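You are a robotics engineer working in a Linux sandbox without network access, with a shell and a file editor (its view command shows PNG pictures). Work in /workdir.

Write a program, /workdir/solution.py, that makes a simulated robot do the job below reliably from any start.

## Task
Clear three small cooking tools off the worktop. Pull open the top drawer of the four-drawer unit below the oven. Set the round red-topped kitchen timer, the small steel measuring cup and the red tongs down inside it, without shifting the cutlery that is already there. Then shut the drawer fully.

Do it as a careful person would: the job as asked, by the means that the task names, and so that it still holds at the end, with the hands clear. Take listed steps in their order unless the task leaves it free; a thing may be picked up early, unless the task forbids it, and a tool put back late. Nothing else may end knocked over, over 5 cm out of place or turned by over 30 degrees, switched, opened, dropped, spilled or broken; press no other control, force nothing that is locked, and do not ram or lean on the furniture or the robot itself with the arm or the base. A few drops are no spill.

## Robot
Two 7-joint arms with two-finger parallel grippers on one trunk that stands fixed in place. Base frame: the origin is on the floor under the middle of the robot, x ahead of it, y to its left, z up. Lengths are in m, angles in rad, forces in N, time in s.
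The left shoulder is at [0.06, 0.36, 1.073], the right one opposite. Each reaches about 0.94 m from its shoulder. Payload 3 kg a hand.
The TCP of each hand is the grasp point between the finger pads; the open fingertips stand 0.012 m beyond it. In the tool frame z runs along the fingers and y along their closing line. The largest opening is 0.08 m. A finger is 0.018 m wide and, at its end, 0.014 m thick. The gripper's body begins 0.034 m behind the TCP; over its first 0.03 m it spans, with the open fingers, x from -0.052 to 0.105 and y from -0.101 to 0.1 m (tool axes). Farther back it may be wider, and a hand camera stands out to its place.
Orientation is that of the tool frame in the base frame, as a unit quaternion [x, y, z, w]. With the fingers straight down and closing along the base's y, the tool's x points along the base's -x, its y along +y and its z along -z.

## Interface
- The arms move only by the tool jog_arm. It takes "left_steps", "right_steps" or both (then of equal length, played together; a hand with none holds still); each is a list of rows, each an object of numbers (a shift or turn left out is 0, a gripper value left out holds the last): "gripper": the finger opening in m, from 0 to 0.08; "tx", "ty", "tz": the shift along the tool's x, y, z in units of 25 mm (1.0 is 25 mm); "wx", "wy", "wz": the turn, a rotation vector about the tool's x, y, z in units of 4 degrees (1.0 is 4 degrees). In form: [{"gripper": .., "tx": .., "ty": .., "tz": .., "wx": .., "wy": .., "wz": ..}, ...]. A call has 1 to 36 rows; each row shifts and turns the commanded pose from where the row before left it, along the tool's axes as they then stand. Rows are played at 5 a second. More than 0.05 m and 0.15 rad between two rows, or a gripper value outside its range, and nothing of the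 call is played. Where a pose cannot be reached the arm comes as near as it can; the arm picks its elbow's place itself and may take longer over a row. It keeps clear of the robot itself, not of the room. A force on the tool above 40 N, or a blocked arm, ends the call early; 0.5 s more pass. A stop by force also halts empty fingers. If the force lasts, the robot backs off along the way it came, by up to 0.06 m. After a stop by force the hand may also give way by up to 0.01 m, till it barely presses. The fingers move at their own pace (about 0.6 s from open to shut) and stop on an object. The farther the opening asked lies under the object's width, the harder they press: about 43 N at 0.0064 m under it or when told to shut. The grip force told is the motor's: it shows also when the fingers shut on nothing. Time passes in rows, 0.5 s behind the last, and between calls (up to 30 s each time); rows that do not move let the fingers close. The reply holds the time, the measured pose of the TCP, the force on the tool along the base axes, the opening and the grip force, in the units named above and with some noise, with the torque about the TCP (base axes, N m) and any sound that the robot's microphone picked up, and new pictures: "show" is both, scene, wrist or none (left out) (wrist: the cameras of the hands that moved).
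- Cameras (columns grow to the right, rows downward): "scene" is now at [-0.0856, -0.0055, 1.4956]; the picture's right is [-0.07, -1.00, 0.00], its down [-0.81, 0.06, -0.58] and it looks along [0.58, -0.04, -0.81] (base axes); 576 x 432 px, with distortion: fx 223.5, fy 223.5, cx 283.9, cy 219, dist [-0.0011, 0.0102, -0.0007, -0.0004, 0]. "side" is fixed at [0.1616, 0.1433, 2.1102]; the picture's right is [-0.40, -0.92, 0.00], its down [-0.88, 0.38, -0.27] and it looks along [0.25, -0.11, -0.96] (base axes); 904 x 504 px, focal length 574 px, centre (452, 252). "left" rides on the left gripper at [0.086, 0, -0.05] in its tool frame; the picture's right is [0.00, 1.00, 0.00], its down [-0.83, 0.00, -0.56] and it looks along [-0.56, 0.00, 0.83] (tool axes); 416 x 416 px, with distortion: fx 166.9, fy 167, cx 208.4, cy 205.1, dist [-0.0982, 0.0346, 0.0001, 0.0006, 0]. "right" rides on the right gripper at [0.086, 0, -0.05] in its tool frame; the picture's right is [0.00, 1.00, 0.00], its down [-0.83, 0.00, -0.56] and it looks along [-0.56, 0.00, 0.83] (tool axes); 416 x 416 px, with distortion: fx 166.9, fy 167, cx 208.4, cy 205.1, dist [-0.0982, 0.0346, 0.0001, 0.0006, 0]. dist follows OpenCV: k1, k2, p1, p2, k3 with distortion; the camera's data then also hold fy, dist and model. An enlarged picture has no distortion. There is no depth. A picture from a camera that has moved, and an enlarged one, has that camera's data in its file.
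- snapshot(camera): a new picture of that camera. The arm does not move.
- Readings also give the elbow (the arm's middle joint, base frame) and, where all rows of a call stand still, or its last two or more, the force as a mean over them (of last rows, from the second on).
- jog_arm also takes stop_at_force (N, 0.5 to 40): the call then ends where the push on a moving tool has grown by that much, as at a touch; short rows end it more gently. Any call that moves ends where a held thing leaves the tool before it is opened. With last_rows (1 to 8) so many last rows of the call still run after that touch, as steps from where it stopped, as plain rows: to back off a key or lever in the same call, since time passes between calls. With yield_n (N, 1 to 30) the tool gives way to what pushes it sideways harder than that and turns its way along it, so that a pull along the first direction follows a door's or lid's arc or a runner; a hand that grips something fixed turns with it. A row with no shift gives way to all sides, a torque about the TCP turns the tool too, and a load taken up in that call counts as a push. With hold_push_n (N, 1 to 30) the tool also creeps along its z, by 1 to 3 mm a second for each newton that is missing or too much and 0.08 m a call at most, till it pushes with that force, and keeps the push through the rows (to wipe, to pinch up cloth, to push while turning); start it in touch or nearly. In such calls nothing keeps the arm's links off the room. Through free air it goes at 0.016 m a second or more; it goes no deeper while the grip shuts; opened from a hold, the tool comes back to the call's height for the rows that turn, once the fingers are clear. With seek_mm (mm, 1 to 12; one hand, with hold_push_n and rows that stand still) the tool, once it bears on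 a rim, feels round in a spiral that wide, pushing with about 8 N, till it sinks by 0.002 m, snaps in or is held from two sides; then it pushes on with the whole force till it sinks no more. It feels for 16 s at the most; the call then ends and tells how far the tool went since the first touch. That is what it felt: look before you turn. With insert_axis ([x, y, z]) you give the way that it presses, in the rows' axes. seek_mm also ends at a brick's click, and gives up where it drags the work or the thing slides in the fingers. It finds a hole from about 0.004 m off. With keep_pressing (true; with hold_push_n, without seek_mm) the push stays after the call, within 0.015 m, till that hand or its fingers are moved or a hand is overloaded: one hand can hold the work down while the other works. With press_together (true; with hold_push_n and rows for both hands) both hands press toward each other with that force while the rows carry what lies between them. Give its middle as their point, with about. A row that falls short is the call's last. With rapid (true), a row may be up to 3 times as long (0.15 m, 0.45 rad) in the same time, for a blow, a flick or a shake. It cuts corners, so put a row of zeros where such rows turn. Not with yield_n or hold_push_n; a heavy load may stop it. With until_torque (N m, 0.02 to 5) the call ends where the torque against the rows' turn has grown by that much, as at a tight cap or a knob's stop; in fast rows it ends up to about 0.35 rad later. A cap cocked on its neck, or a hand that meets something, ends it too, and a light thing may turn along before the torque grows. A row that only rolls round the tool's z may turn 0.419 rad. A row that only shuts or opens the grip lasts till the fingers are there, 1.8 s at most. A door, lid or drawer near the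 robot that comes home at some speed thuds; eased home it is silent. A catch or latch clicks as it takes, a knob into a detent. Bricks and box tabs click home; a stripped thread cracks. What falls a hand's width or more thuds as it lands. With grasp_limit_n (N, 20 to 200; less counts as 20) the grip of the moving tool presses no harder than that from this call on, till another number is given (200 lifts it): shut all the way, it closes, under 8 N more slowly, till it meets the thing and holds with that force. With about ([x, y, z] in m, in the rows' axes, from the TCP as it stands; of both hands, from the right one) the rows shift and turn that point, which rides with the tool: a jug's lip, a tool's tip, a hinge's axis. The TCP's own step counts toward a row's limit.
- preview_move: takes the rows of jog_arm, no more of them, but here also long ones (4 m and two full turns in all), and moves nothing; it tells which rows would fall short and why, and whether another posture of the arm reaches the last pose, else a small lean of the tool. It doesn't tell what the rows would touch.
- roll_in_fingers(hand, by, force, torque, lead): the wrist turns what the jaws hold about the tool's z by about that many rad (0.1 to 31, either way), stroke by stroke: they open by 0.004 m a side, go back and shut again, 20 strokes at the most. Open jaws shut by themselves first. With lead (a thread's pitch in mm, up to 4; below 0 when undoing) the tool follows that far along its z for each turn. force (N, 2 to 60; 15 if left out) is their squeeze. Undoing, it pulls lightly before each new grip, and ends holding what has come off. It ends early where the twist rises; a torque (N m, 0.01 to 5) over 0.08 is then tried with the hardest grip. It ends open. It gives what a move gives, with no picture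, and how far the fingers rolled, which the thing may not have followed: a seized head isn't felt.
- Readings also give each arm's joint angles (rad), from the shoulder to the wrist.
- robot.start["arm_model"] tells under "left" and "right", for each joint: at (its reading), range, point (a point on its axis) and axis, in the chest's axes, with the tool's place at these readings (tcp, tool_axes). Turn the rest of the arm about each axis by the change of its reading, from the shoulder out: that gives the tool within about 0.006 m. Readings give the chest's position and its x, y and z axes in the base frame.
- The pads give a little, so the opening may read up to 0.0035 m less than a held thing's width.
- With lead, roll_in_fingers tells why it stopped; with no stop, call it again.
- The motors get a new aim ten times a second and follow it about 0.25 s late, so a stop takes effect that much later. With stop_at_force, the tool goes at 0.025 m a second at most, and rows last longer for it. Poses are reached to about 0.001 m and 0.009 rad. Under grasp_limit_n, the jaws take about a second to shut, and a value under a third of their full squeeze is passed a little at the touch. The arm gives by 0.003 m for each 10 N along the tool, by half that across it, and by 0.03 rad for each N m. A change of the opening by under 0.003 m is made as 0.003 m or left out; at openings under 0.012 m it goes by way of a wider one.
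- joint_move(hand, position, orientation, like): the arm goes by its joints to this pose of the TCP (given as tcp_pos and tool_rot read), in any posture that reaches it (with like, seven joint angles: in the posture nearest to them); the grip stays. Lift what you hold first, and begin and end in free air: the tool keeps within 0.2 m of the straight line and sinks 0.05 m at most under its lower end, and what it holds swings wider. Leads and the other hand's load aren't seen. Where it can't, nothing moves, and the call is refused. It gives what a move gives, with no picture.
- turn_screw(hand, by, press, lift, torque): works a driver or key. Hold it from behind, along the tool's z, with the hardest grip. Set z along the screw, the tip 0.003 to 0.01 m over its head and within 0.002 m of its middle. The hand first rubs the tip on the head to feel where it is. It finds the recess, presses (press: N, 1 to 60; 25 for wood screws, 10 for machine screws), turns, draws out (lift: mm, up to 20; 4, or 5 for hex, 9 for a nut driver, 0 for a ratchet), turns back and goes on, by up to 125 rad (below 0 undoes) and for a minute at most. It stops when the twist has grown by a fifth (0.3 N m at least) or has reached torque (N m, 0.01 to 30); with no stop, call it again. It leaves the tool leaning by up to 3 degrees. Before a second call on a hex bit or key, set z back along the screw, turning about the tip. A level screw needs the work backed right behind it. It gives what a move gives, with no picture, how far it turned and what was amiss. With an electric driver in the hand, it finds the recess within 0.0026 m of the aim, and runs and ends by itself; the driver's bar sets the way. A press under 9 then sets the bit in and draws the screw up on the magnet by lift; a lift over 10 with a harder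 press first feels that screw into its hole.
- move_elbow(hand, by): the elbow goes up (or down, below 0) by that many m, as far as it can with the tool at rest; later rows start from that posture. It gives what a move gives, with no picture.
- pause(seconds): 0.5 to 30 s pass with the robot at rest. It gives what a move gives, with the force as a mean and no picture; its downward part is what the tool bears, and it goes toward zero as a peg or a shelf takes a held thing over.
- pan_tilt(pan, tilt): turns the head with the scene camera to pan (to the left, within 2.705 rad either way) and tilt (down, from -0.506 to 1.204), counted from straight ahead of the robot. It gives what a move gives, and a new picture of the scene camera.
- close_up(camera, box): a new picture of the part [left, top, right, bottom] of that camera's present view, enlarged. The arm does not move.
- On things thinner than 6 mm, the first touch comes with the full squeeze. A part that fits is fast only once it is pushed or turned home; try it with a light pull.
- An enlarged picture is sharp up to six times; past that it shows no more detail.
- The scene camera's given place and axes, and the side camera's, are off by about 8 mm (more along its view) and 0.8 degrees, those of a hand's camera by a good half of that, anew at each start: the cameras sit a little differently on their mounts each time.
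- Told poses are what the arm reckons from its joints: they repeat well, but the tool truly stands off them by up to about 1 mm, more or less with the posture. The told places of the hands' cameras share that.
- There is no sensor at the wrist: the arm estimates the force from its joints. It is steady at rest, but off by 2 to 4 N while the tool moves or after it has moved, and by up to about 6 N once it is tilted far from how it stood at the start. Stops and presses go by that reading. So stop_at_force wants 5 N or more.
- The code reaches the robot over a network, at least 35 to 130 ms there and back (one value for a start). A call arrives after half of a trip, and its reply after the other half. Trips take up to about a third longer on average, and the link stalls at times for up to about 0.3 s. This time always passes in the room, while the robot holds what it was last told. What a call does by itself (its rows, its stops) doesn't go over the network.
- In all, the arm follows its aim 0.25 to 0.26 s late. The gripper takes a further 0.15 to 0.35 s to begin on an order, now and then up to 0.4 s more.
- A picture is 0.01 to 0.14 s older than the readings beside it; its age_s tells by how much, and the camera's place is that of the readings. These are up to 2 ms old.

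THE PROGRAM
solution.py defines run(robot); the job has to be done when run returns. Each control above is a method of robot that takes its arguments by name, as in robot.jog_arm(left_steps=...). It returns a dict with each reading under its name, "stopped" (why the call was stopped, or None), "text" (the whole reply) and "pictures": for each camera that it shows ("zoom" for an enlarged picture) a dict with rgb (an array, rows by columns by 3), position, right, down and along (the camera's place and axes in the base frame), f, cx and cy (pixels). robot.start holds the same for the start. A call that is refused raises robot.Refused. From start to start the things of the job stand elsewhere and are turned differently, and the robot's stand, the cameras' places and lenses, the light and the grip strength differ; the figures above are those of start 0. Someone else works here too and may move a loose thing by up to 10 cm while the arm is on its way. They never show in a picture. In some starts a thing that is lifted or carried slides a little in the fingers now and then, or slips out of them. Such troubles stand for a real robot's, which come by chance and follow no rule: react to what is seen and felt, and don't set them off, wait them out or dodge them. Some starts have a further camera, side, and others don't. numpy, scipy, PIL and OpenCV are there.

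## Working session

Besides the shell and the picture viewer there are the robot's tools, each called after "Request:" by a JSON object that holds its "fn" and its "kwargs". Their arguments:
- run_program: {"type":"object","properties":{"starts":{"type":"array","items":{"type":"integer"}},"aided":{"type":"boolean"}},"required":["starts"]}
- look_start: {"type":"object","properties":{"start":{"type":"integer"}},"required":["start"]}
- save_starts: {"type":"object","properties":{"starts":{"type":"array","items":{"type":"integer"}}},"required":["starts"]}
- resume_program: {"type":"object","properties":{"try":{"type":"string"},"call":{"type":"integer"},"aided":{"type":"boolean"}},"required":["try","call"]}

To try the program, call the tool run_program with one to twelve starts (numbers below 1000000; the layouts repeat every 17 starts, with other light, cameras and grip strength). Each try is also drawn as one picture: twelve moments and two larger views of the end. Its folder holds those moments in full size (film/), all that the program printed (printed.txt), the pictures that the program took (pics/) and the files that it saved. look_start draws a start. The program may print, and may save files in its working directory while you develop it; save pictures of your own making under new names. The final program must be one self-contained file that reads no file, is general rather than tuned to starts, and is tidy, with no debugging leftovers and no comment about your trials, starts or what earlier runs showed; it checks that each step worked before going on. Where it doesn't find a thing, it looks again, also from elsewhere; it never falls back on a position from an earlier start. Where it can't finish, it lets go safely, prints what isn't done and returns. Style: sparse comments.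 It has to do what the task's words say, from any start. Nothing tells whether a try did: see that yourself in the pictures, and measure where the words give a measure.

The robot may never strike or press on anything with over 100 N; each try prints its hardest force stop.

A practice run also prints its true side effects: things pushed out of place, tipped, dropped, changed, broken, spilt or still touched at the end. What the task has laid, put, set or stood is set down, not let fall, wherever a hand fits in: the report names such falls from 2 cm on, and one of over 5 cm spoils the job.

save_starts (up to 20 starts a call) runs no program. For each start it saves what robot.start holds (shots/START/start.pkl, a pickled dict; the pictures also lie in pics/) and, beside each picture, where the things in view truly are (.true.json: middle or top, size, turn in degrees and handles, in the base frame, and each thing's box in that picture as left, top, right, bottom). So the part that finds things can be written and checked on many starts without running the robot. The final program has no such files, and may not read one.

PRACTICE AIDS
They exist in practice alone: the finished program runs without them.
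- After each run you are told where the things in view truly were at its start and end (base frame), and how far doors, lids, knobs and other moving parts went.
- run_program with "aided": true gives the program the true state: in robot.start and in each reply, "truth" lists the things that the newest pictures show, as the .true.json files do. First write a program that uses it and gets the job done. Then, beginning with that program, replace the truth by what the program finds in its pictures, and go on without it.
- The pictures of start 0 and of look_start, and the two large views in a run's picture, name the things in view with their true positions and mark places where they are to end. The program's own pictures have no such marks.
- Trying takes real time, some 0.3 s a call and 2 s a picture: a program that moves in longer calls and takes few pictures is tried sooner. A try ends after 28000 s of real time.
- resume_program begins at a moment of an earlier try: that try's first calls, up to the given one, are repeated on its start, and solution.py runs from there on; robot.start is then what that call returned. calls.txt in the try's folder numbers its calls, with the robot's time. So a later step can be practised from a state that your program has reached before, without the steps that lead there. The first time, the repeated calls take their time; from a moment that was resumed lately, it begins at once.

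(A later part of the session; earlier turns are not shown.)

```bash
cd /workdir/dev; cat parts/3_arm.py parts/4_things.py
```

```text
class Rig:
    """The robot with its newest readings and the kitchen frame's pose in the base frame."""

    def __init__(self, robot):
        self.robot = robot
        self.state = dict(robot.start)
        self.frame = np.eye(4)
        self.random = np.random.default_rng(0)

    @property
    def base(self):
        return np.linalg.inv(self.frame)

    def call(self, name, **arguments):
        try:
            reply = getattr(self.robot, name)(**arguments)
        except self.robot.Refused as refusal:
            raise Refusal(f"{name} was refused: {refusal}") from refusal
        self.state.update(reply)
        return reply

    def zoom(self, camera, whole, points):
        """An enlarged picture that just holds the points; whole is the camera's full view."""
        pixels = whole.project(points)
        height, width = whole.rgb.shape[:2]
        pixels = pixels[np.isfinite(pixels).all(1)]
        if not len(pixels):
            return whole
        low = np.clip(pixels.min(0), 0, [width - 70, height - 70])
        high = np.clip(pixels.max(0), low + 70, [width, height])
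        reply = self.call("close_up", camera=camera, box=[int(v) for v in (*low, *high)])
        return Picture(reply["pictures"]["zoom"], self, whole.mount, whole.opening)


class Arm:
    REST = np.array([0.0, -0.65, 0.0, 2.15, 0.0, 1.64, 0.0])
    REACH = 0.719  # shoulder to wrist

    def __init__(self, rig, side):
        self.rig, self.side = rig, side
        self.mount = np.eye(4)
        start = rig.robot.start
        model = start["arm_model"][side]
        chest = np.array(start["chest axes"], float).T
        self.zero = np.array(model["at"])
        self.low, self.high = np.array(model["range"]).T
        self.points = np.array(model["point"]) @ chest.T + start["chest position"]
        axes = np.array(model["axis"]) @ chest.T
        self.axes = axes / np.linalg.norm(axes, axis=1, keepdims=True)
        self.tip = pose(*(chest @ model["tcp"] + start["chest position"]))
        self.tip[:3, :3] = Rotation.from_matrix(chest @ np.array(model["tool_axes"]).T).as_matrix()
        other = -self.points[0, 1]
        self.own = np.vstack([ROBOT_TABLE, box(0.0, 0.42, other, other, 1.25, 1.8, 0.11)])  # with the other arm at rest

    def reading(self, name):
        return np.array(self.rig.state[f"{self.side}_{name}"])

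    @property
    def joints(self):
        return self.reading("joint angles")

    @property
    def width(self):
        return float(self.reading("gripper_width"))

    @property
    def loaded(self):
        """Whether the shut fingers have something between them."""
        return self.width > 0.001

    @property
    def at(self):
        told = pose(*self.reading("tcp_pos"))
        told[:3, :3] = Rotation.from_quat(self.reading("tool_rot")).as_matrix()
        return self.rig.base @ told

    @property
    def shoulder(self):
        return apply(self.rig.base, self.points[1:2])[0]

    def forward(self, joints):
        """Tool poses, and a point on and the direction of each joint's axis."""
        total = np.tile(self.rig.base, joints.shape[:-1] + (1, 1))
        points, axes = [], []
        for i, (point, axis) in enumerate(zip(self.points, self.axes)):
            points.append(total[..., :3, :3] @ point + total[..., :3, 3])
            axes.append(total[..., :3, :3] @ axis)
            angle = (joints[..., i] - self.zero[i])[..., None, None]
            cross = np.cross(np.eye(3), axis)
            total[..., :3, :3] = total[..., :3, :3] @ (
                np.eye(3) + np.sin(angle) * cross + (1 - np.cos(angle)) * (cross @ cross))
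            total[..., :3, 3] = points[-1] - total[..., :3, :3] @ point
        return total @ self.tip, np.stack(points, -2), np.stack(axes, -2)

    def solve(self, poses, joints, rounds=12, upright=0.0):
        """Joint angles for many poses from nearby ones, and whether each pose is met."""
        joints = np.array(joints, float)
        for _ in range(rounds):
            now, points, axes = self.forward(joints)
            spin = Rotation.from_matrix(poses[..., :3, :3] @ np.swapaxes(now[:, :3, :3], 1, 2)).as_rotvec()
            error = np.hstack([poses[..., :3, 3] - now[:, :3, 3], 0.25 * spin])
            rates = np.concatenate([np.cross(axes, now[:, None, :3, 3] - points), 0.25 * axes], 2)
            inverse = rates @ np.linalg.inv(np.swapaxes(rates, 1, 2) @ rates + 1e-4 * np.eye(6))
            drift = -0.05 * ((2 * joints - self.low - self.high) / (self.high - self.low)) ** 9
            drift[:, 2] -= upright * joints[:, 2]
            rest = error - np.einsum("nj,njk->nk", drift, rates)
            change = drift + np.einsum("njk,nk->nj", inverse, rest)
            change *= np.minimum(1, 0.35 / (np.abs(change).max(1, keepdims=True) + 1e-9))
            joints = np.clip(joints + change, self.low + 0.03, self.high - 0.03)
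        return joints, np.linalg.norm(error, axis=1) < 0.001

    def slack(self, joints):
        """How far the postures are from a joint limit and from the stretched arm, in rad."""
        limits = np.minimum(joints - self.low, self.high - joints).min(-1)
        return np.minimum(limits, joints[..., 3] - 0.4)

    def postures(self, poses, wrists=(0.0,)):
        """The elbow-up posture with the most slack for each pose; the slack is -1 without one."""
        towards = apply(self.rig.frame, poses[:, :3, 3]) - self.points[0]
        best, most = np.tile(self.REST, (len(poses), 1)), np.full(len(poses), -1.0)
        for wrist, roll in itertools.product(wrists, (-2.2, 0.6)):
            seeds = np.tile([0.0, 0.4, 0.0, 1.8, wrist, 1.2, roll], (len(poses), 1))
            seeds[:, 0] = np.arctan2(towards[:, 1], towards[:, 0]) * np.sign(self.axes[0, 2])
            joints, _ = self.solve(poses, seeds, 22, upright=0.15)
            joints, met = self.solve(poses, joints, 8)
            slack = np.where(met & (np.abs(joints[:, 2]) < 1.2), self.slack(joints), -1.0)
            best[slack > most] = joints[slack > most]
            most = np.maximum(most, slack)
        return best, most

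    def spare_reach(self, poses):
        """What is left of the arm's length with the tool at these poses."""
        offset = poses[..., :3, 3] - 0.207 * poses[..., :3, 2] - self.shoulder
        along = (offset * poses[..., :3, 2]).sum(-1)
        across = np.sqrt(np.maximum((offset ** 2).sum(-1) - along ** 2, 0))
        return self.REACH - np.hypot(along, across - 0.088)

    def link_gap(self, joints, solids):
        """The least distance from the links above the hand to the solids and to the rest of the robot."""
        now, points, axes = self.forward(joints)
        shoulder, bend, elbow, wrist = (points[..., i, :] for i in (1, 2, 3, 4))
        balls = [(shoulder + share * (bend - shoulder), 0.075) for share in (0.3, 0.55, 0.8, 1.0)]
        balls += [(elbow + share * (wrist - elbow), 0.09 - 0.03 * share) for share in (0.2, 0.4, 0.6, 0.8, 1.0)]
        for sign in (-1, 1):
            balls.append((elbow + sign * 0.055 * axes[..., 3, :], 0.075))
            balls += [(wrist + share * (elbow - wrist) + sign * 0.075 * axes[..., 5, :], 0.055) for share in (0, 0.25)]
        balls += [(now[..., :3, 3] - back * now[..., :3, 2], 0.055) for back in (0.16, 0.2, 0.24)]
        centres, radii = np.stack([c for c, _ in balls], -2), np.array([r for _, r in balls])
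        return np.minimum(gap(centres, solids, radii), gap(apply(self.rig.frame, centres), self.own, radii))

    def stand_gap(self, poses, width):
        """The least distance from the hand to the rest of the robot."""
        return hand_gap(self.rig.frame @ poses, width, np.vstack([self.own, ROBOT_COLUMNS + [0, 0, 0, 0, 0, 0, 0.03]]))

    def free(self, joints, solids, width=0.08):
        """The least distance from the whole arm to the solids and to the robot's own stand."""
        poses = self.forward(joints)[0]
        return np.min([hand_gap(poses, width, solids), self.stand_gap(poses, width), self.link_gap(joints, solids)], 0)

    def follow(self, joints, paths):
        """The postures along many paths of poses at once, and each path's least slack."""
        out, slack = [], self.slack(joints)
        for poses in np.swapaxes(paths, 0, 1):
            joints, met = self.solve(poses, joints, 7)
            slack = np.minimum(slack, np.where(met, self.slack(joints), -1.0))
            out.append(joints)
        return np.stack(out, 1), slack

    def rows(self, poses):
        out = []
        for a, b in zip([self.at, *poses], poses):
            shift = a[:3, :3].T @ (b[:3, 3] - a[:3, 3]) / 0.025
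            spin = np.degrees(turn_between(a, b)) / 4
            out.append(dict(zip(("tx", "ty", "tz", "wx", "wy", "wz"), map(float, (*shift, *spin)))))
        return out

    def jog(self, *waypoints, step=0.025, turn=0.1, **options):
        """Go along straight lines; True if a stop ended the move early."""
        poses = between([self.at, *waypoints], step, turn)
        for first in range(0, len(poses), 36):
            rows = self.rows(poses[first:first + 36])
            if self.rig.call("jog_arm", **{f"{self.side}_steps": rows}, **options)["stopped"]:
                return True
        return False

    def move(self, *waypoints, **options):
        """Go along straight lines through free air and make sure of arriving."""
        for path in (waypoints, waypoints[-1:]):
            if self.jog(*path, **options):
                raise Trouble(f"the {self.side} hand was stopped: {self.rig.state['stopped']}")
            miss = max(distance(self.at, path[-1]), 0.1 * np.linalg.norm(turn_between(self.at, path[-1])))
            if not 0.002 < miss < 0.02:
                break
        if miss > 0.005:
            raise Trouble(f"the {self.side} hand fell short by {miss:.3f} m")

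    def can_go(self, *waypoints):
        rows = self.rows(between([self.at, *waypoints], 0.09, 0.6))
        reply = self.rig.call("preview_move", **{f"{self.side}_steps": rows})
        return "every row is in reach" in reply["text"]

    def grip(self, width):
        self.rig.call("jog_arm", **{f"{self.side}_steps": [{"gripper": float(width)}]})
        return self.width

    def swing(self, goal, piece=0.9):
        """Go straight in joint space, in pieces short enough to leave the robot no detours."""
        start = self.joints
        count = int(np.ceil(np.abs(goal - start).max() / piece)) if np.abs(goal - start).max() > 0.02 else 0
        for joints in np.linspace(start, goal, count + 1)[1:]:
            target = self.rig.frame @ self.forward(joints)[0]
            reply = self.rig.call("joint_move", hand=self.side, position=target[:3, 3].tolist(), like=joints.tolist(),
                                  orientation=Rotation.from_matrix(target[:3, :3]).as_quat().tolist())
            if reply["stopped"]:
                raise Trouble(f"the {self.side} arm was stopped: {reply['stopped']}")

    def route(self, start, goal, solids, detour=False):
        """Postures to pass on a clear way from start to goal, or None."""
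        at_ends = self.free(np.array([start, goal]), solids)

        def clear(froms, tos):
            passed = np.linspace(*np.broadcast_arrays(froms, tos), 22)
            away = np.linalg.norm(passed[..., None, :] - [start, goal], axis=-1)
            needed = np.minimum((at_ends - 0.006 + 0.02 * away).min(-1), 0.04)
            return (self.free(passed, solids) >= needed).all(0)

        if clear(start, goal) and not detour:
            return [goal]
        random = self.rig.random
        for noise in (0.2, 0.3, 0.4, 0.5):
            blends = random.dirichlet([0.6, 0.6, 0.4], 150) @ [start, goal, self.REST]
            vias = np.clip(blends + random.normal(0, noise, blends.shape), self.low + 0.1, self.high - 0.1)
            vias = vias[self.free(vias, solids) > 0.04]
            pairs = itertools.product(vias[clear(start, vias)], vias[clear(vias, goal)])
            ways = np.array(list(pairs)).reshape(-1, 2, 7)
            lengths = np.linalg.norm([ways[:, 0] - start, ways[:, 1] - ways[:, 0], goal - ways[:, 1]], axis=2).sum(0)
            ways = ways[np.argsort(lengths)[:150]]
            for way in ways[clear(ways[:, 0], ways[:, 1])]:
                return [*way, goal]
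        return None

    def travel(self, goal, solids):
        for piece, detour in ((0.9, False), (0.35, False), (0.5, True), (0.5, True)):
            way = self.route(self.joints, goal, solids, detour)
            if way is not None:
                with contextlib.suppress(Refusal):
                    for joints in way:
                        self.swing(joints, piece)
                    return
        raise Trouble(f"no clear way for the {self.side} arm")

    def snapshot(self):
        data = self.rig.call("snapshot", camera=self.side)["pictures"][self.side]
        return Picture(data, self.rig, self.mount, self.width)

    def picture(self, points):
        return self.rig.zoom(self.side, self.snapshot(), points)


def redness(colours):
    red, green = colours[..., 0], colours[..., 1]
    return (red - green) / (red + green + 20)


def red_areas(colours):
    return np.clip((redness(colours) - 0.22) / 0.2, 0, 1)


def red_lines(colours):
    red = redness(colours)
    around = cv2.morphologyEx(np.nan_to_num(red, nan=0.5), cv2.MORPH_OPEN,
                              cv2.getStructuringElement(cv2.MORPH_ELLIPSE, (15, 15)))
    return np.clip((red - around - 0.05) / 0.15, 0, 1)


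def edginess(colours):
    light = np.log(colours.mean(2) + 8)
    return np.tanh(np.hypot(*np.gradient(light)) / 0.1)


def circle(radius):
    angles = np.linspace(0, 2 * np.pi, 90, endpoint=False)
    return radius * np.column_stack([np.cos(angles), np.sin(angles)])


def both_sides(x, y):
    return np.vstack([np.column_stack(np.broadcast_arrays(x, side * y)) for side in (-1, 1)])


def discs(centres, radius, bottom, top):
    return np.column_stack(np.broadcast_arrays(*np.transpose(centres), radius, bottom, top))


def cylinders(shape, places):
    x, y, radius, bottom, top = shape.T
    points = apply(places, np.column_stack([x, y, (bottom + top) / 2]))
    return dict(points=points, wide=radius, tall=(top - bottom) / 2)


@dataclass(eq=False)
class Thing:
    """A thing to put away. Its own frame lies on what it stands on."""
    name: str
    shape: np.ndarray    # upright discs
    balance: float       # x of its centre of mass
    feature: object      # what marks it in a picture laid on the plane ...
    plane: float         # ... at this height:
    marked: np.ndarray   # high at these points
    plain: np.ndarray    # and low at these
    sure: float          # by at least this much
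    grips: np.ndarray
    place: np.ndarray = None
    stored: bool = False

    @property
    def in_drawer(self):
        return self.place is not None and self.place[2, 3] < UNDER

    def solids(self, place):
        x, y, z = apply(place, self.shape[:, :3] * [1, 1, 0]).T
        return np.column_stack([x, x, y, y, z + self.shape[:, 3], z + self.shape[:, 4], self.shape[:, 2]])

    def gap(self, places, solids):
        return gap(solids=solids, **cylinders(self.shape, places))

    def middle(self, places):
        return (places @ pose(self.balance))[..., :3, 3]

    def place_at(self, x, y, z, turn):
        return pose(x, y, z, turn) @ pose(-self.balance)

    def match(self, image, turn):
        """How well the thing's marks fit with its middle at each pixel of a flat feature image."""
        marks = [(points - [self.balance, 0]) @ pose(yaw=turn)[:2, :2].T for points in (self.marked, self.plain)]
        half = int(np.abs(np.vstack(marks)).max() / PIXEL) + 2
        kernel = np.zeros((2 * half + 1,) * 2, np.float32)
        for points, sign in zip(marks, (1, -1)):
            np.add.at(kernel, tuple(np.round(points / PIXEL).astype(int).T + half), sign / len(points))
        return cv2.filter2D(image, -1, kernel, borderType=cv2.BORDER_CONSTANT)

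    def features(self, picture, centre, half):
        xs, ys = (at + spread(half, PIXEL) for at in centre[:2])
        return xs, ys, np.nan_to_num(self.feature(picture.flat(xs, ys, centre[2] + self.plane))).astype(np.float32)

    def seen(self, picture, place):
        """The share of the thing's marks that the picture would show."""
        marks = apply(place, np.pad(self.marked, ((0, 0), (0, 1)), constant_values=self.plane))
        return np.isfinite(picture.colours(marks[None])[..., 0]).mean()

    def find(self, picture, centre, half):
        """The thing's pose in a level square round the centre, or None."""
        xs, ys, image = self.features(picture, centre, half)
        turn = 0.0
        if len(self.shape) > 1:
            for turns in (np.arange(0, 360, 2.5), spread(2, 0.5)):
                turn = max(turn + np.radians(turns), key=lambda angle: self.match(image, angle).max())
        scores = self.match(image, turn)
        row, column = np.unravel_index(scores.argmax(), scores.shape)
        place = self.place_at(xs[row], ys[column], centre[2], turn)
        seen = self.seen(picture, place)
        print("  find", self.name, place[:3, 3].round(3), round(float(scores.max()), 2), round(seen, 2))
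        borne = xs[row] > EDGE or centre[2] < UNDER
        return place if borne and seen > 0.75 and scores.max() > self.sure * (1 + seen) / 2 else None

    def is_gone(self, picture):
        """Whether the picture shows the thing's place well, and the thing not there."""
        xs, _, image = self.features(picture, self.middle(self.place), 0.18)
        middle = slice(len(xs) // 2 - 4, len(xs) // 2 + 5)
        fit = self.match(image, heading(self.place))[middle, middle].max()
        seen = self.seen(picture, self.place)
        print("  shows", self.name, round(float(fit), 2), round(seen, 2))
        return seen > 0.3 and fit < 0.55 * self.sure * seen


def grips(poses, opening, width, cost, squeezes=False):
    """Tool poses with the opening to go on with, the width then held and whether the thing closes up."""
    table = np.zeros(len(poses), [("pose", float, (4, 4)), ("opening", float), ("width", float), ("cost", float),
                                  ("squeezes", bool)])
    table["pose"], table["opening"], table["width"], table["squeezes"] = poses, opening, width, squeezes
    rise = poses[:, 2, 0]  # a lean that lowers the camera spoils its view
    table["cost"] = cost + 0.25 * rise ** 2 + 0.15 * (rise < -0.1)
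    return table


def leans(*degrees):
    return np.radians([0, *degrees, *-np.array(degrees)])


def timer():
    shape = discs([[0, 0]], 0.031, 0, 0.058)
    turn, lean = grid(np.radians(np.arange(0, 360, 15)), leans(15, 30, 42, 54))
    return Thing("the timer", shape, 0.0, red_areas, 0.053,
                 np.vstack([circle(r) for r in (0.012, 0.02, 0.024, 0.026)]),
                 np.vstack([circle(r) for r in (0.031, 0.033, 0.036)]), 0.62,
                 grips(tool(0, 0, 0.032 + 0.011 * np.minimum(np.abs(lean), 0.9), turn, lean), 0.08, 0.062, 0.0))


def cup():
    along, turn, lean = grid([0.072, 0.092, 0.11], [0, np.pi], leans(15, 30, 45))
    by_handle = grips(tool(along, 0, 0.05, turn, lean), 0.046, 0.019, along - 0.07)
    angle, turn, lean = grid(np.radians(np.arange(45, 316, 22.5)), [-np.pi / 2, np.pi / 2], leans(20, 35))
    by_rim = grips(pose(yaw=angle) @ tool(0.037, 0, 0.043, turn, lean), 0.026, 0.004, 0.25)
    shape = np.vstack([discs([[0, 0]], 0.039, 0, 0.052),
                       discs([[x, 0] for x in np.linspace(0.05, 0.116, 6)], 0.011, 0.048, 0.052)])
    handle = np.linspace(0.047, 0.115, 40)
    return Thing("the measuring cup", shape, 0.02, edginess, 0.051,
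                 np.vstack([circle(0.038), circle(0.039), both_sides(handle, 0.0095)]),
                 np.vstack([circle(0.045), circle(0.048), both_sides(handle, 0.016)]), 0.4,
                 np.concatenate([by_handle, by_rim]))


def tongs():
    flare = 0.107

    def half(along):
        return 0.0053 + flare * along

    def arms(along, out=0.0):
        return both_sides(along, half(along) + out)

    along, turn, lean = grid([0.04, 0.065, 0.09, 0.12, 0.15], [0, np.pi], leans(15, 30, 45))
    by_both = grips(tool(along, 0, 0.018, turn, lean), 2 * half(along) + 0.022, 0.013, 15 * (along - 0.11) ** 2, True)
    along, side, turn, lean = grid([0.125, 0.155, 0.237], [-1, 1], [0, np.pi], leans(15, 30, 45))
    by_one = grips(tool(along, side * half(along), np.where(along > 0.2, 0.027, 0.02), turn + side * flare, lean),
                   0.018, 0.004, 0.15 + 10 * (along - 0.13) ** 2)
    spine, red, steel = np.r_[-0.01:0.24:0.02], np.r_[0.028:0.166:0.002, 0.22:0.262:0.002], np.r_[0.176:0.208:0.002]
    shape = np.vstack([discs([[x, 0] for x in spine], np.maximum(half(spine) + 0.004, 0.011), 0, 0.03),
                       discs(arms(np.array([0.235, 0.248, 0.261])), 0.007, 0, 0.03)])
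    return Thing("the tongs", shape, 0.13, red_lines, 0.018,
                 np.vstack([arms(red), circle(0.006)[::5]]),
                 np.vstack([arms(red, 0.011), arms(steel), arms(red[40:], -0.011)]), 0.6,
                 np.concatenate([by_both, by_one]))


class Contents:
    """What covers the open drawer's smooth floor, put together from pictures."""

    def __init__(self, opened):
        self.xs = np.arange(INNER_FRONT + 0.016, INNER_BACK - 0.016, PIXEL) - opened
        self.ys = spread(INNER_HALF - 0.018, PIXEL)
        self.front = PANEL_BACK - opened
        self.covered = np.ones((len(self.xs), len(self.ys)), bool)
        self.slant = np.full(self.covered.shape, np.inf)
        self.distance = np.zeros(self.covered.shape)

    def add(self, picture):
        light = np.log(picture.flat(self.xs, self.ys, FLOOR + 0.008).mean(2) + 8)
        detail = np.abs(cv2.GaussianBlur(light, (5, 5), 0.7) - cv2.GaussianBlur(light, (9, 9), 1.6))
        x, y, z = picture.place[:3, 3]
        in_front = self.xs + (x - self.xs) * (PANEL_TOP - FLOOR) / (z - FLOOR) < self.front + 0.008
        slant = np.hypot(0.5 * (self.xs[:, None] - x), self.ys - y)
        better = np.isfinite(detail) & ~in_front[:, None] & (slant < self.slant)
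        if better.any():
            self.covered[better] = detail[better] > max(0.016, 7 * np.median(detail[better]))
            self.slant[better] = slant[better]
        self.outline()

    def outline(self):
        padded = np.pad(self.covered, 16).astype(np.uint8)
        joined = cv2.morphologyEx(padded, cv2.MORPH_CLOSE, np.ones((31, 5)))[16:-16, 16:-16]
        _, labels, stats, _ = cv2.connectedComponentsWithStats(joined)
        joined[stats[labels, cv2.CC_STAT_AREA] < 50] = 0
        self.distance = cv2.distanceTransform(1 - joined, cv2.DIST_L2, 5) * PIXEL

    def unseen(self):
        """Points of the floor within a hand's reach that no picture has shown."""
        points = grid(self.xs, self.ys, [FLOOR]).T[np.isinf(self.slant).ravel()]
        return points[points[:, 0] < 0.06]

    def gap(self, points, wide=0.0, tall=0.0):
        """The least distance from each set of points (or upright cylinders) to the contents."""
        row, column = (np.clip(np.round((points[..., i] - axis[0]) / PIXEL), 0, len(axis) - 1).astype(int)
                       for i, axis in enumerate((self.xs, self.ys)))
        return outside(self.distance[row, column] - wide, points[..., 2] - tall - CUTLERY_TOP).min(-1)
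```

```bash
cd /workdir/dev; cat parts/5_plan.py
```

```text
APPROACH = 0.075
BLOCKED = 10.0
NOTHING = np.zeros((0, 7))


def strain(*shares):
    """The cost of the tightest of some clearances, each given as a share of what is ample."""
    least = np.min(shares, 0)
    return np.where(least > 0.1, 1 - np.sqrt(np.clip(least, 0, 1)), BLOCKED)


@dataclass(eq=False)
class Carry:
    """A way to pick a thing up and set it down in the drawer."""
    arm: Arm
    thing: Thing
    idea: np.ndarray    # the spot's x, y and z, how far the thing is turned, and the number of the grip
    joints: np.ndarray  # the posture in which the hand starts its approach
    high: np.ndarray    # the thing's poses from lifted to over the drawer,
    low: np.ndarray     # from let down into it to over the spot,
    spot: np.ndarray    # and on the spot
    away: np.ndarray    # the empty hand's poses after that
    cost: float

    @property
    def grip(self):
        return self.thing.grips[int(self.idea[4])]


class Planner:
    """Tries many grips and spots for one arm and one thing, and keeps those that leave room."""

    def __init__(self, arm, thing, furniture, others, contents):
        self.arm, self.thing, self.contents = arm, thing, contents
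        self.solids = np.vstack([furniture, others])
        self.near = np.vstack([furniture[:6], others[others[:, 4] < UNDER]])
        self.pick_costs = np.full(len(thing.grips), BLOCKED)
        self.hovers, self.holds = np.zeros((2, len(thing.grips), 7))
        self.rate_picks()

    def rate_picks(self):
        """Each grip's cost where the thing lies, with the postures before and after the approach."""
        arm, thing = self.arm, self.thing
        tools = thing.place @ thing.grips["pose"]
        approach = np.stack([backed(tools, APPROACH * share) for share in (1, 0.6, 0.3, 0)], 1)
        hand, palm = hand_points(approach, thing.grips["opening"][:, None]), apply(tools, PALM)
        room = np.min([gap(hand, self.solids[1:]).min(1), gap(hand, WORKTOP).min(1) + 0.012, gap(palm, WORKTOP)], 0)
        keep = (gap(palm, thing.solids(thing.place)) > 0) & (room > 0.001) & (arm.spare_reach(approach).min(1) > 0.002)
        if keep.any():
            self.hovers[keep], slack = arm.postures(approach[keep, 0])
            along, later = arm.follow(self.hovers[keep], approach[keep, 1:])
            self.holds[keep] = along[:, -1]
            self.pick_costs[keep] = thing.grips["cost"][keep] + strain(
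                room[keep] / 0.012, slack / 0.25, later / 0.25, arm.link_gap(along[:, -1], self.solids) / 0.04)

    def draw(self, level, count=120000):
        """Random ideas with the hand in the open part of the drawer; many lie square to it."""
        random, start = self.arm.rig.random, heading(self.thing.place)
        picks = random.choice(np.flatnonzero(self.pick_costs < BLOCKED), count)
        turns = start + random.uniform(-4.5, 4.5, count)
        square = np.round(turns / np.pi) * np.pi + random.normal(0, 0.05, count)
        turns = np.where(random.random(count) < 0.3, square, turns)
        hands = random.uniform([self.contents.front + 0.03, -INNER_HALF], [-0.01, INNER_HALF], (count, 2))
        spots = hands - (pose(yaw=turns) @ self.thing.grips["pose"][picks])[:, :2, 3]
        return np.column_stack([spots, np.full(count, level), turns - start, picks])

    def unpack(self, ideas):
        spots = pose(*ideas[:, :3].T, heading(self.thing.place) + ideas[:, 3])
        return spots, self.thing.grips[ideas[:, 4].astype(int)]

    def floor_room(self, spots, _):
        return np.where(spots[:, 2, 3] > FLOOR, 1.0, self.contents.gap(**cylinders(self.thing.shape, spots)))

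    def wall_room(self, spots, _):
        return self.thing.gap(spots, self.near)

    def hand_room(self, spots, grips):
        hand = hand_points(spots @ grips["pose"], grips["opening"])
        return np.minimum(gap(hand, self.near), self.contents.gap(hand, wide=0.003, tall=-0.004))

    def rate(self, ideas):
        """The cost of each idea as far as its pick and its spot tell."""
        spots, grips = self.unpack(ideas)
        costs = self.pick_costs[ideas[:, 4].astype(int)] + 0.02 * np.abs(ideas[:, 3])
        costs += strain(self.arm.spare_reach(spots @ grips["pose"]) / 0.012)
        costs += 2 * (grips["squeezes"] & (ideas[:, 2] > FLOOR))  # springing open, it could drag the cutlery
        for room, weight, most in ((self.floor_room, 2, 90000), (self.wall_room, 1, 30000), (self.hand_room, 1, 9000)):
            some, rest = np.split(np.flatnonzero(costs < BLOCKED), [most])
            costs[some] += weight * strain(room(spots[some], grips[some]) / 0.016)
            costs[rest] = BLOCKED
        return costs

    def improve(self, ideas):
        for noise in (0.006, 0.003, 0.0015):
            tries = ideas + self.arm.rig.random.normal(0, noise, (8, *ideas.shape)) * [1, 1, 0, 10, 0]
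            tries[0] = ideas
            costs = np.array([self.rate(some) for some in tries])
            ideas = tries[costs.argmin(0), np.arange(len(ideas))]
        return ideas

    def ways_in(self, spots, grips):
        """Low ways to over the spots from where the thing can be let down: clear of the worktop's
        edge, and swivelled about the hand if it would not fit otherwise. Also gives those swivels."""
        thing, swivels = self.thing, leans(25, 45, 65)[:, None]
        ends = shifted(spots, z=min(CUTLERY_TOP + 0.022, UNDER - 0.02 - thing.shape[:, 4].max()) - spots[:, 2, 3])
        pivots = pose(*(ends @ grips)[:, :2, 3].T)
        held = np.linalg.inv(pivots) @ ends
        turned = pivots @ pose(yaw=swivels) @ held
        body = cylinders(thing.shape, turned)
        depth = np.maximum((body["points"][..., 0] + body["wide"]).max(-1), apply(turned @ grips, PALM)[..., 0].max(-1))
        outs = np.maximum(depth - EDGE + 0.016, 0)
        entries = shifted(turned, x=-outs)
        room = np.minimum(thing.gap(entries, self.near), gap(apply(entries @ grips, PALM), self.near))
        best = (np.minimum(room, 0.012) - 0.002 * np.abs(swivels)).argmax(0)
        out, swivel, shares = outs[best, np.arange(len(spots))], swivels[best, 0], np.linspace(1, 0, 5)[:, None]
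        return np.swapaxes(pivots @ pose(x=-out * shares, yaw=swivel * shares) @ held, 0, 1), swivel

    def ways_over(self, entries, turns, grips):
        """Level ways to over the entries, above the worktop or the drawer all along and no higher than needed."""
        thing = self.thing
        start, ends = thing.middle(thing.place), thing.middle(entries)
        corner = np.broadcast_to([0.07, min(start[1], 0.17), 0], ends.shape)
        legs = np.vstack([np.linspace(start, corner, 7), np.linspace(corner, ends, 5)[1:]])
        turns = heading(thing.place) + np.linspace(0, turns, len(legs))
        ways = np.swapaxes(thing.place_at(legs[..., 0], legs[..., 1], TOP, turns), 0, 1)
        lifts = np.full(len(ways), 0.085)
        for lift in (0.055, 0.035):
            lifted = shifted(ways[:, 1:], z=lift)
            room = np.minimum(thing.gap(lifted, self.solids), gap(apply(lifted @ grips[:, None], PALM), self.solids))
            lifts[room.min(1) > 0.02] = lift
        return shifted(ways, z=lifts[:, None]), lifts

    def work_out(self, ideas):
        """The carries that the arm can make of these ideas."""
        arm, thing, costs = self.arm, self.thing, self.rate(ideas)
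        (spots, grips), picks = self.unpack(ideas), ideas[:, 4].astype(int)
        low, swivels = self.ways_in(spots, grips["pose"])
        high, lifts = self.ways_over(low[:, 0], ideas[:, 3] + swivels, grips["pose"])
        passed = np.concatenate([high, (high[:, -1:] + low[:, :1]) / 2, low], 1)
        tools, last = passed @ grips["pose"][:, None], spots @ grips["pose"]
        away = [backed(last, APPROACH * share) for share in (0.3, 0.6, 1)]
        away = np.stack([*away, shifted(away[-1], z=np.maximum(0.97 - away[-1][:, 2, 3], 0))], 1)
        room = np.min([thing.gap(passed[:, 1:], self.solids).min(1),
                       hand_gap(tools[:, 1:], grips["width"][:, None], self.solids).min(1),
                       hand_gap(away, grips["opening"][:, None], self.solids).min(1)], 0)
        tools = np.concatenate([tools, last[:, None], away], 1)
        along, slack = arm.follow(self.holds[picks], tools)
        links = np.minimum(arm.link_gap(along, self.solids), arm.stand_gap(tools, 0.08)).min(1)
        costs += strain(room / 0.012, slack / 0.25, links / 0.04) + 2 * (lifts - 0.035)
        costs += 0.7 * distance(low[:, 0], low[:, -1]) - 0.3 * np.minimum(thing.middle(low[:, 0])[:, 0] + 0.1, 0)
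        return [Carry(arm, thing, ideas[i], self.hovers[picks[i]], high[i], low[i], spots[i], away[i], costs[i])
                for i in np.flatnonzero(costs < BLOCKED)]

    def carries(self, level, earlier, count=60):
        """Good and well spread ways to spots on that level, and the first of the earlier ones that still work."""
        if self.pick_costs.min() >= BLOCKED:
            return []
        known = [carry.idea for carry in earlier if carry.arm is self.arm and carry.idea[2] == level]
        kept = self.work_out(np.array(known[:15])) if known else []
        ideas = np.vstack([*known, self.draw(level)])
        costs = self.rate(ideas) - 0.5 * (np.arange(len(ideas)) < len(known))
        ideas, found = ideas[self.spread_out(ideas, costs + 0.5)], []
        for first in range(0, min(len(ideas), 9 * count), 3 * count):
            if len(found) < count:
                found += self.work_out(self.improve(ideas[first:first + 3 * count]))
        ideas, costs = np.array([c.idea for c in found]).reshape(-1, 5), np.array([c.cost for c in found])
        return kept + [found[i] for i in self.spread_out(ideas, costs)[:count]]

    def spread_out(self, ideas, costs):
        """The feasible ideas, cheap ones first, with those put back that repeat a place and turn."""
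        order = np.argsort(costs)[:np.count_nonzero(costs < BLOCKED)]
        turns = np.mod(ideas[order, 3], 2 * np.pi) * (len(self.thing.shape) > 1)
        cells = np.floor(np.column_stack([ideas[order, :2], turns]) / [0.03, 0.025, 0.35])
        repeats, seen = np.zeros(len(order)), {}
        for i, cell in enumerate(map(tuple, cells)):
            repeats[i] = seen[cell] = seen.get(cell, -1) + 1
        return order[np.argsort(0.25 * repeats + costs[order], kind="stable")]


def clash(earlier, later):
    """For each pair of carries, what the earlier one's thing lying at its spot costs the later one."""
    thing = later[0].thing
    places = np.array([[*carry.low, carry.spot] for carry in later])
    grips = np.array([[carry.grip] for carry in later])
    hands = hand_points(places[:, ::5] @ grips["pose"], grips["opening"])
    solids = [carry.thing.solids(carry.spot) for carry in earlier]
    return np.array([strain(thing.gap(places, s).min(1) / 0.016, gap(hands, s).min(1) / 0.016) for s in solids])


def rank_together(pools):
    """Sort each pool by the least joint cost of making one carry from every pool, in that order."""
    def other_axes(*axes):
        return tuple(set(range(len(pools))) - set(axes))

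    total = sum(np.expand_dims([carry.cost for carry in pool], other_axes(i)) for i, pool in enumerate(pools))
    for i, j in itertools.combinations(range(len(pools)), 2):
        total = total + np.expand_dims(clash(pools[i], pools[j]), other_axes(i, j))
    for i, pool in enumerate(pools):
        pool[:] = [pool[k] for k in total.min(other_axes(i)).argsort()]
```

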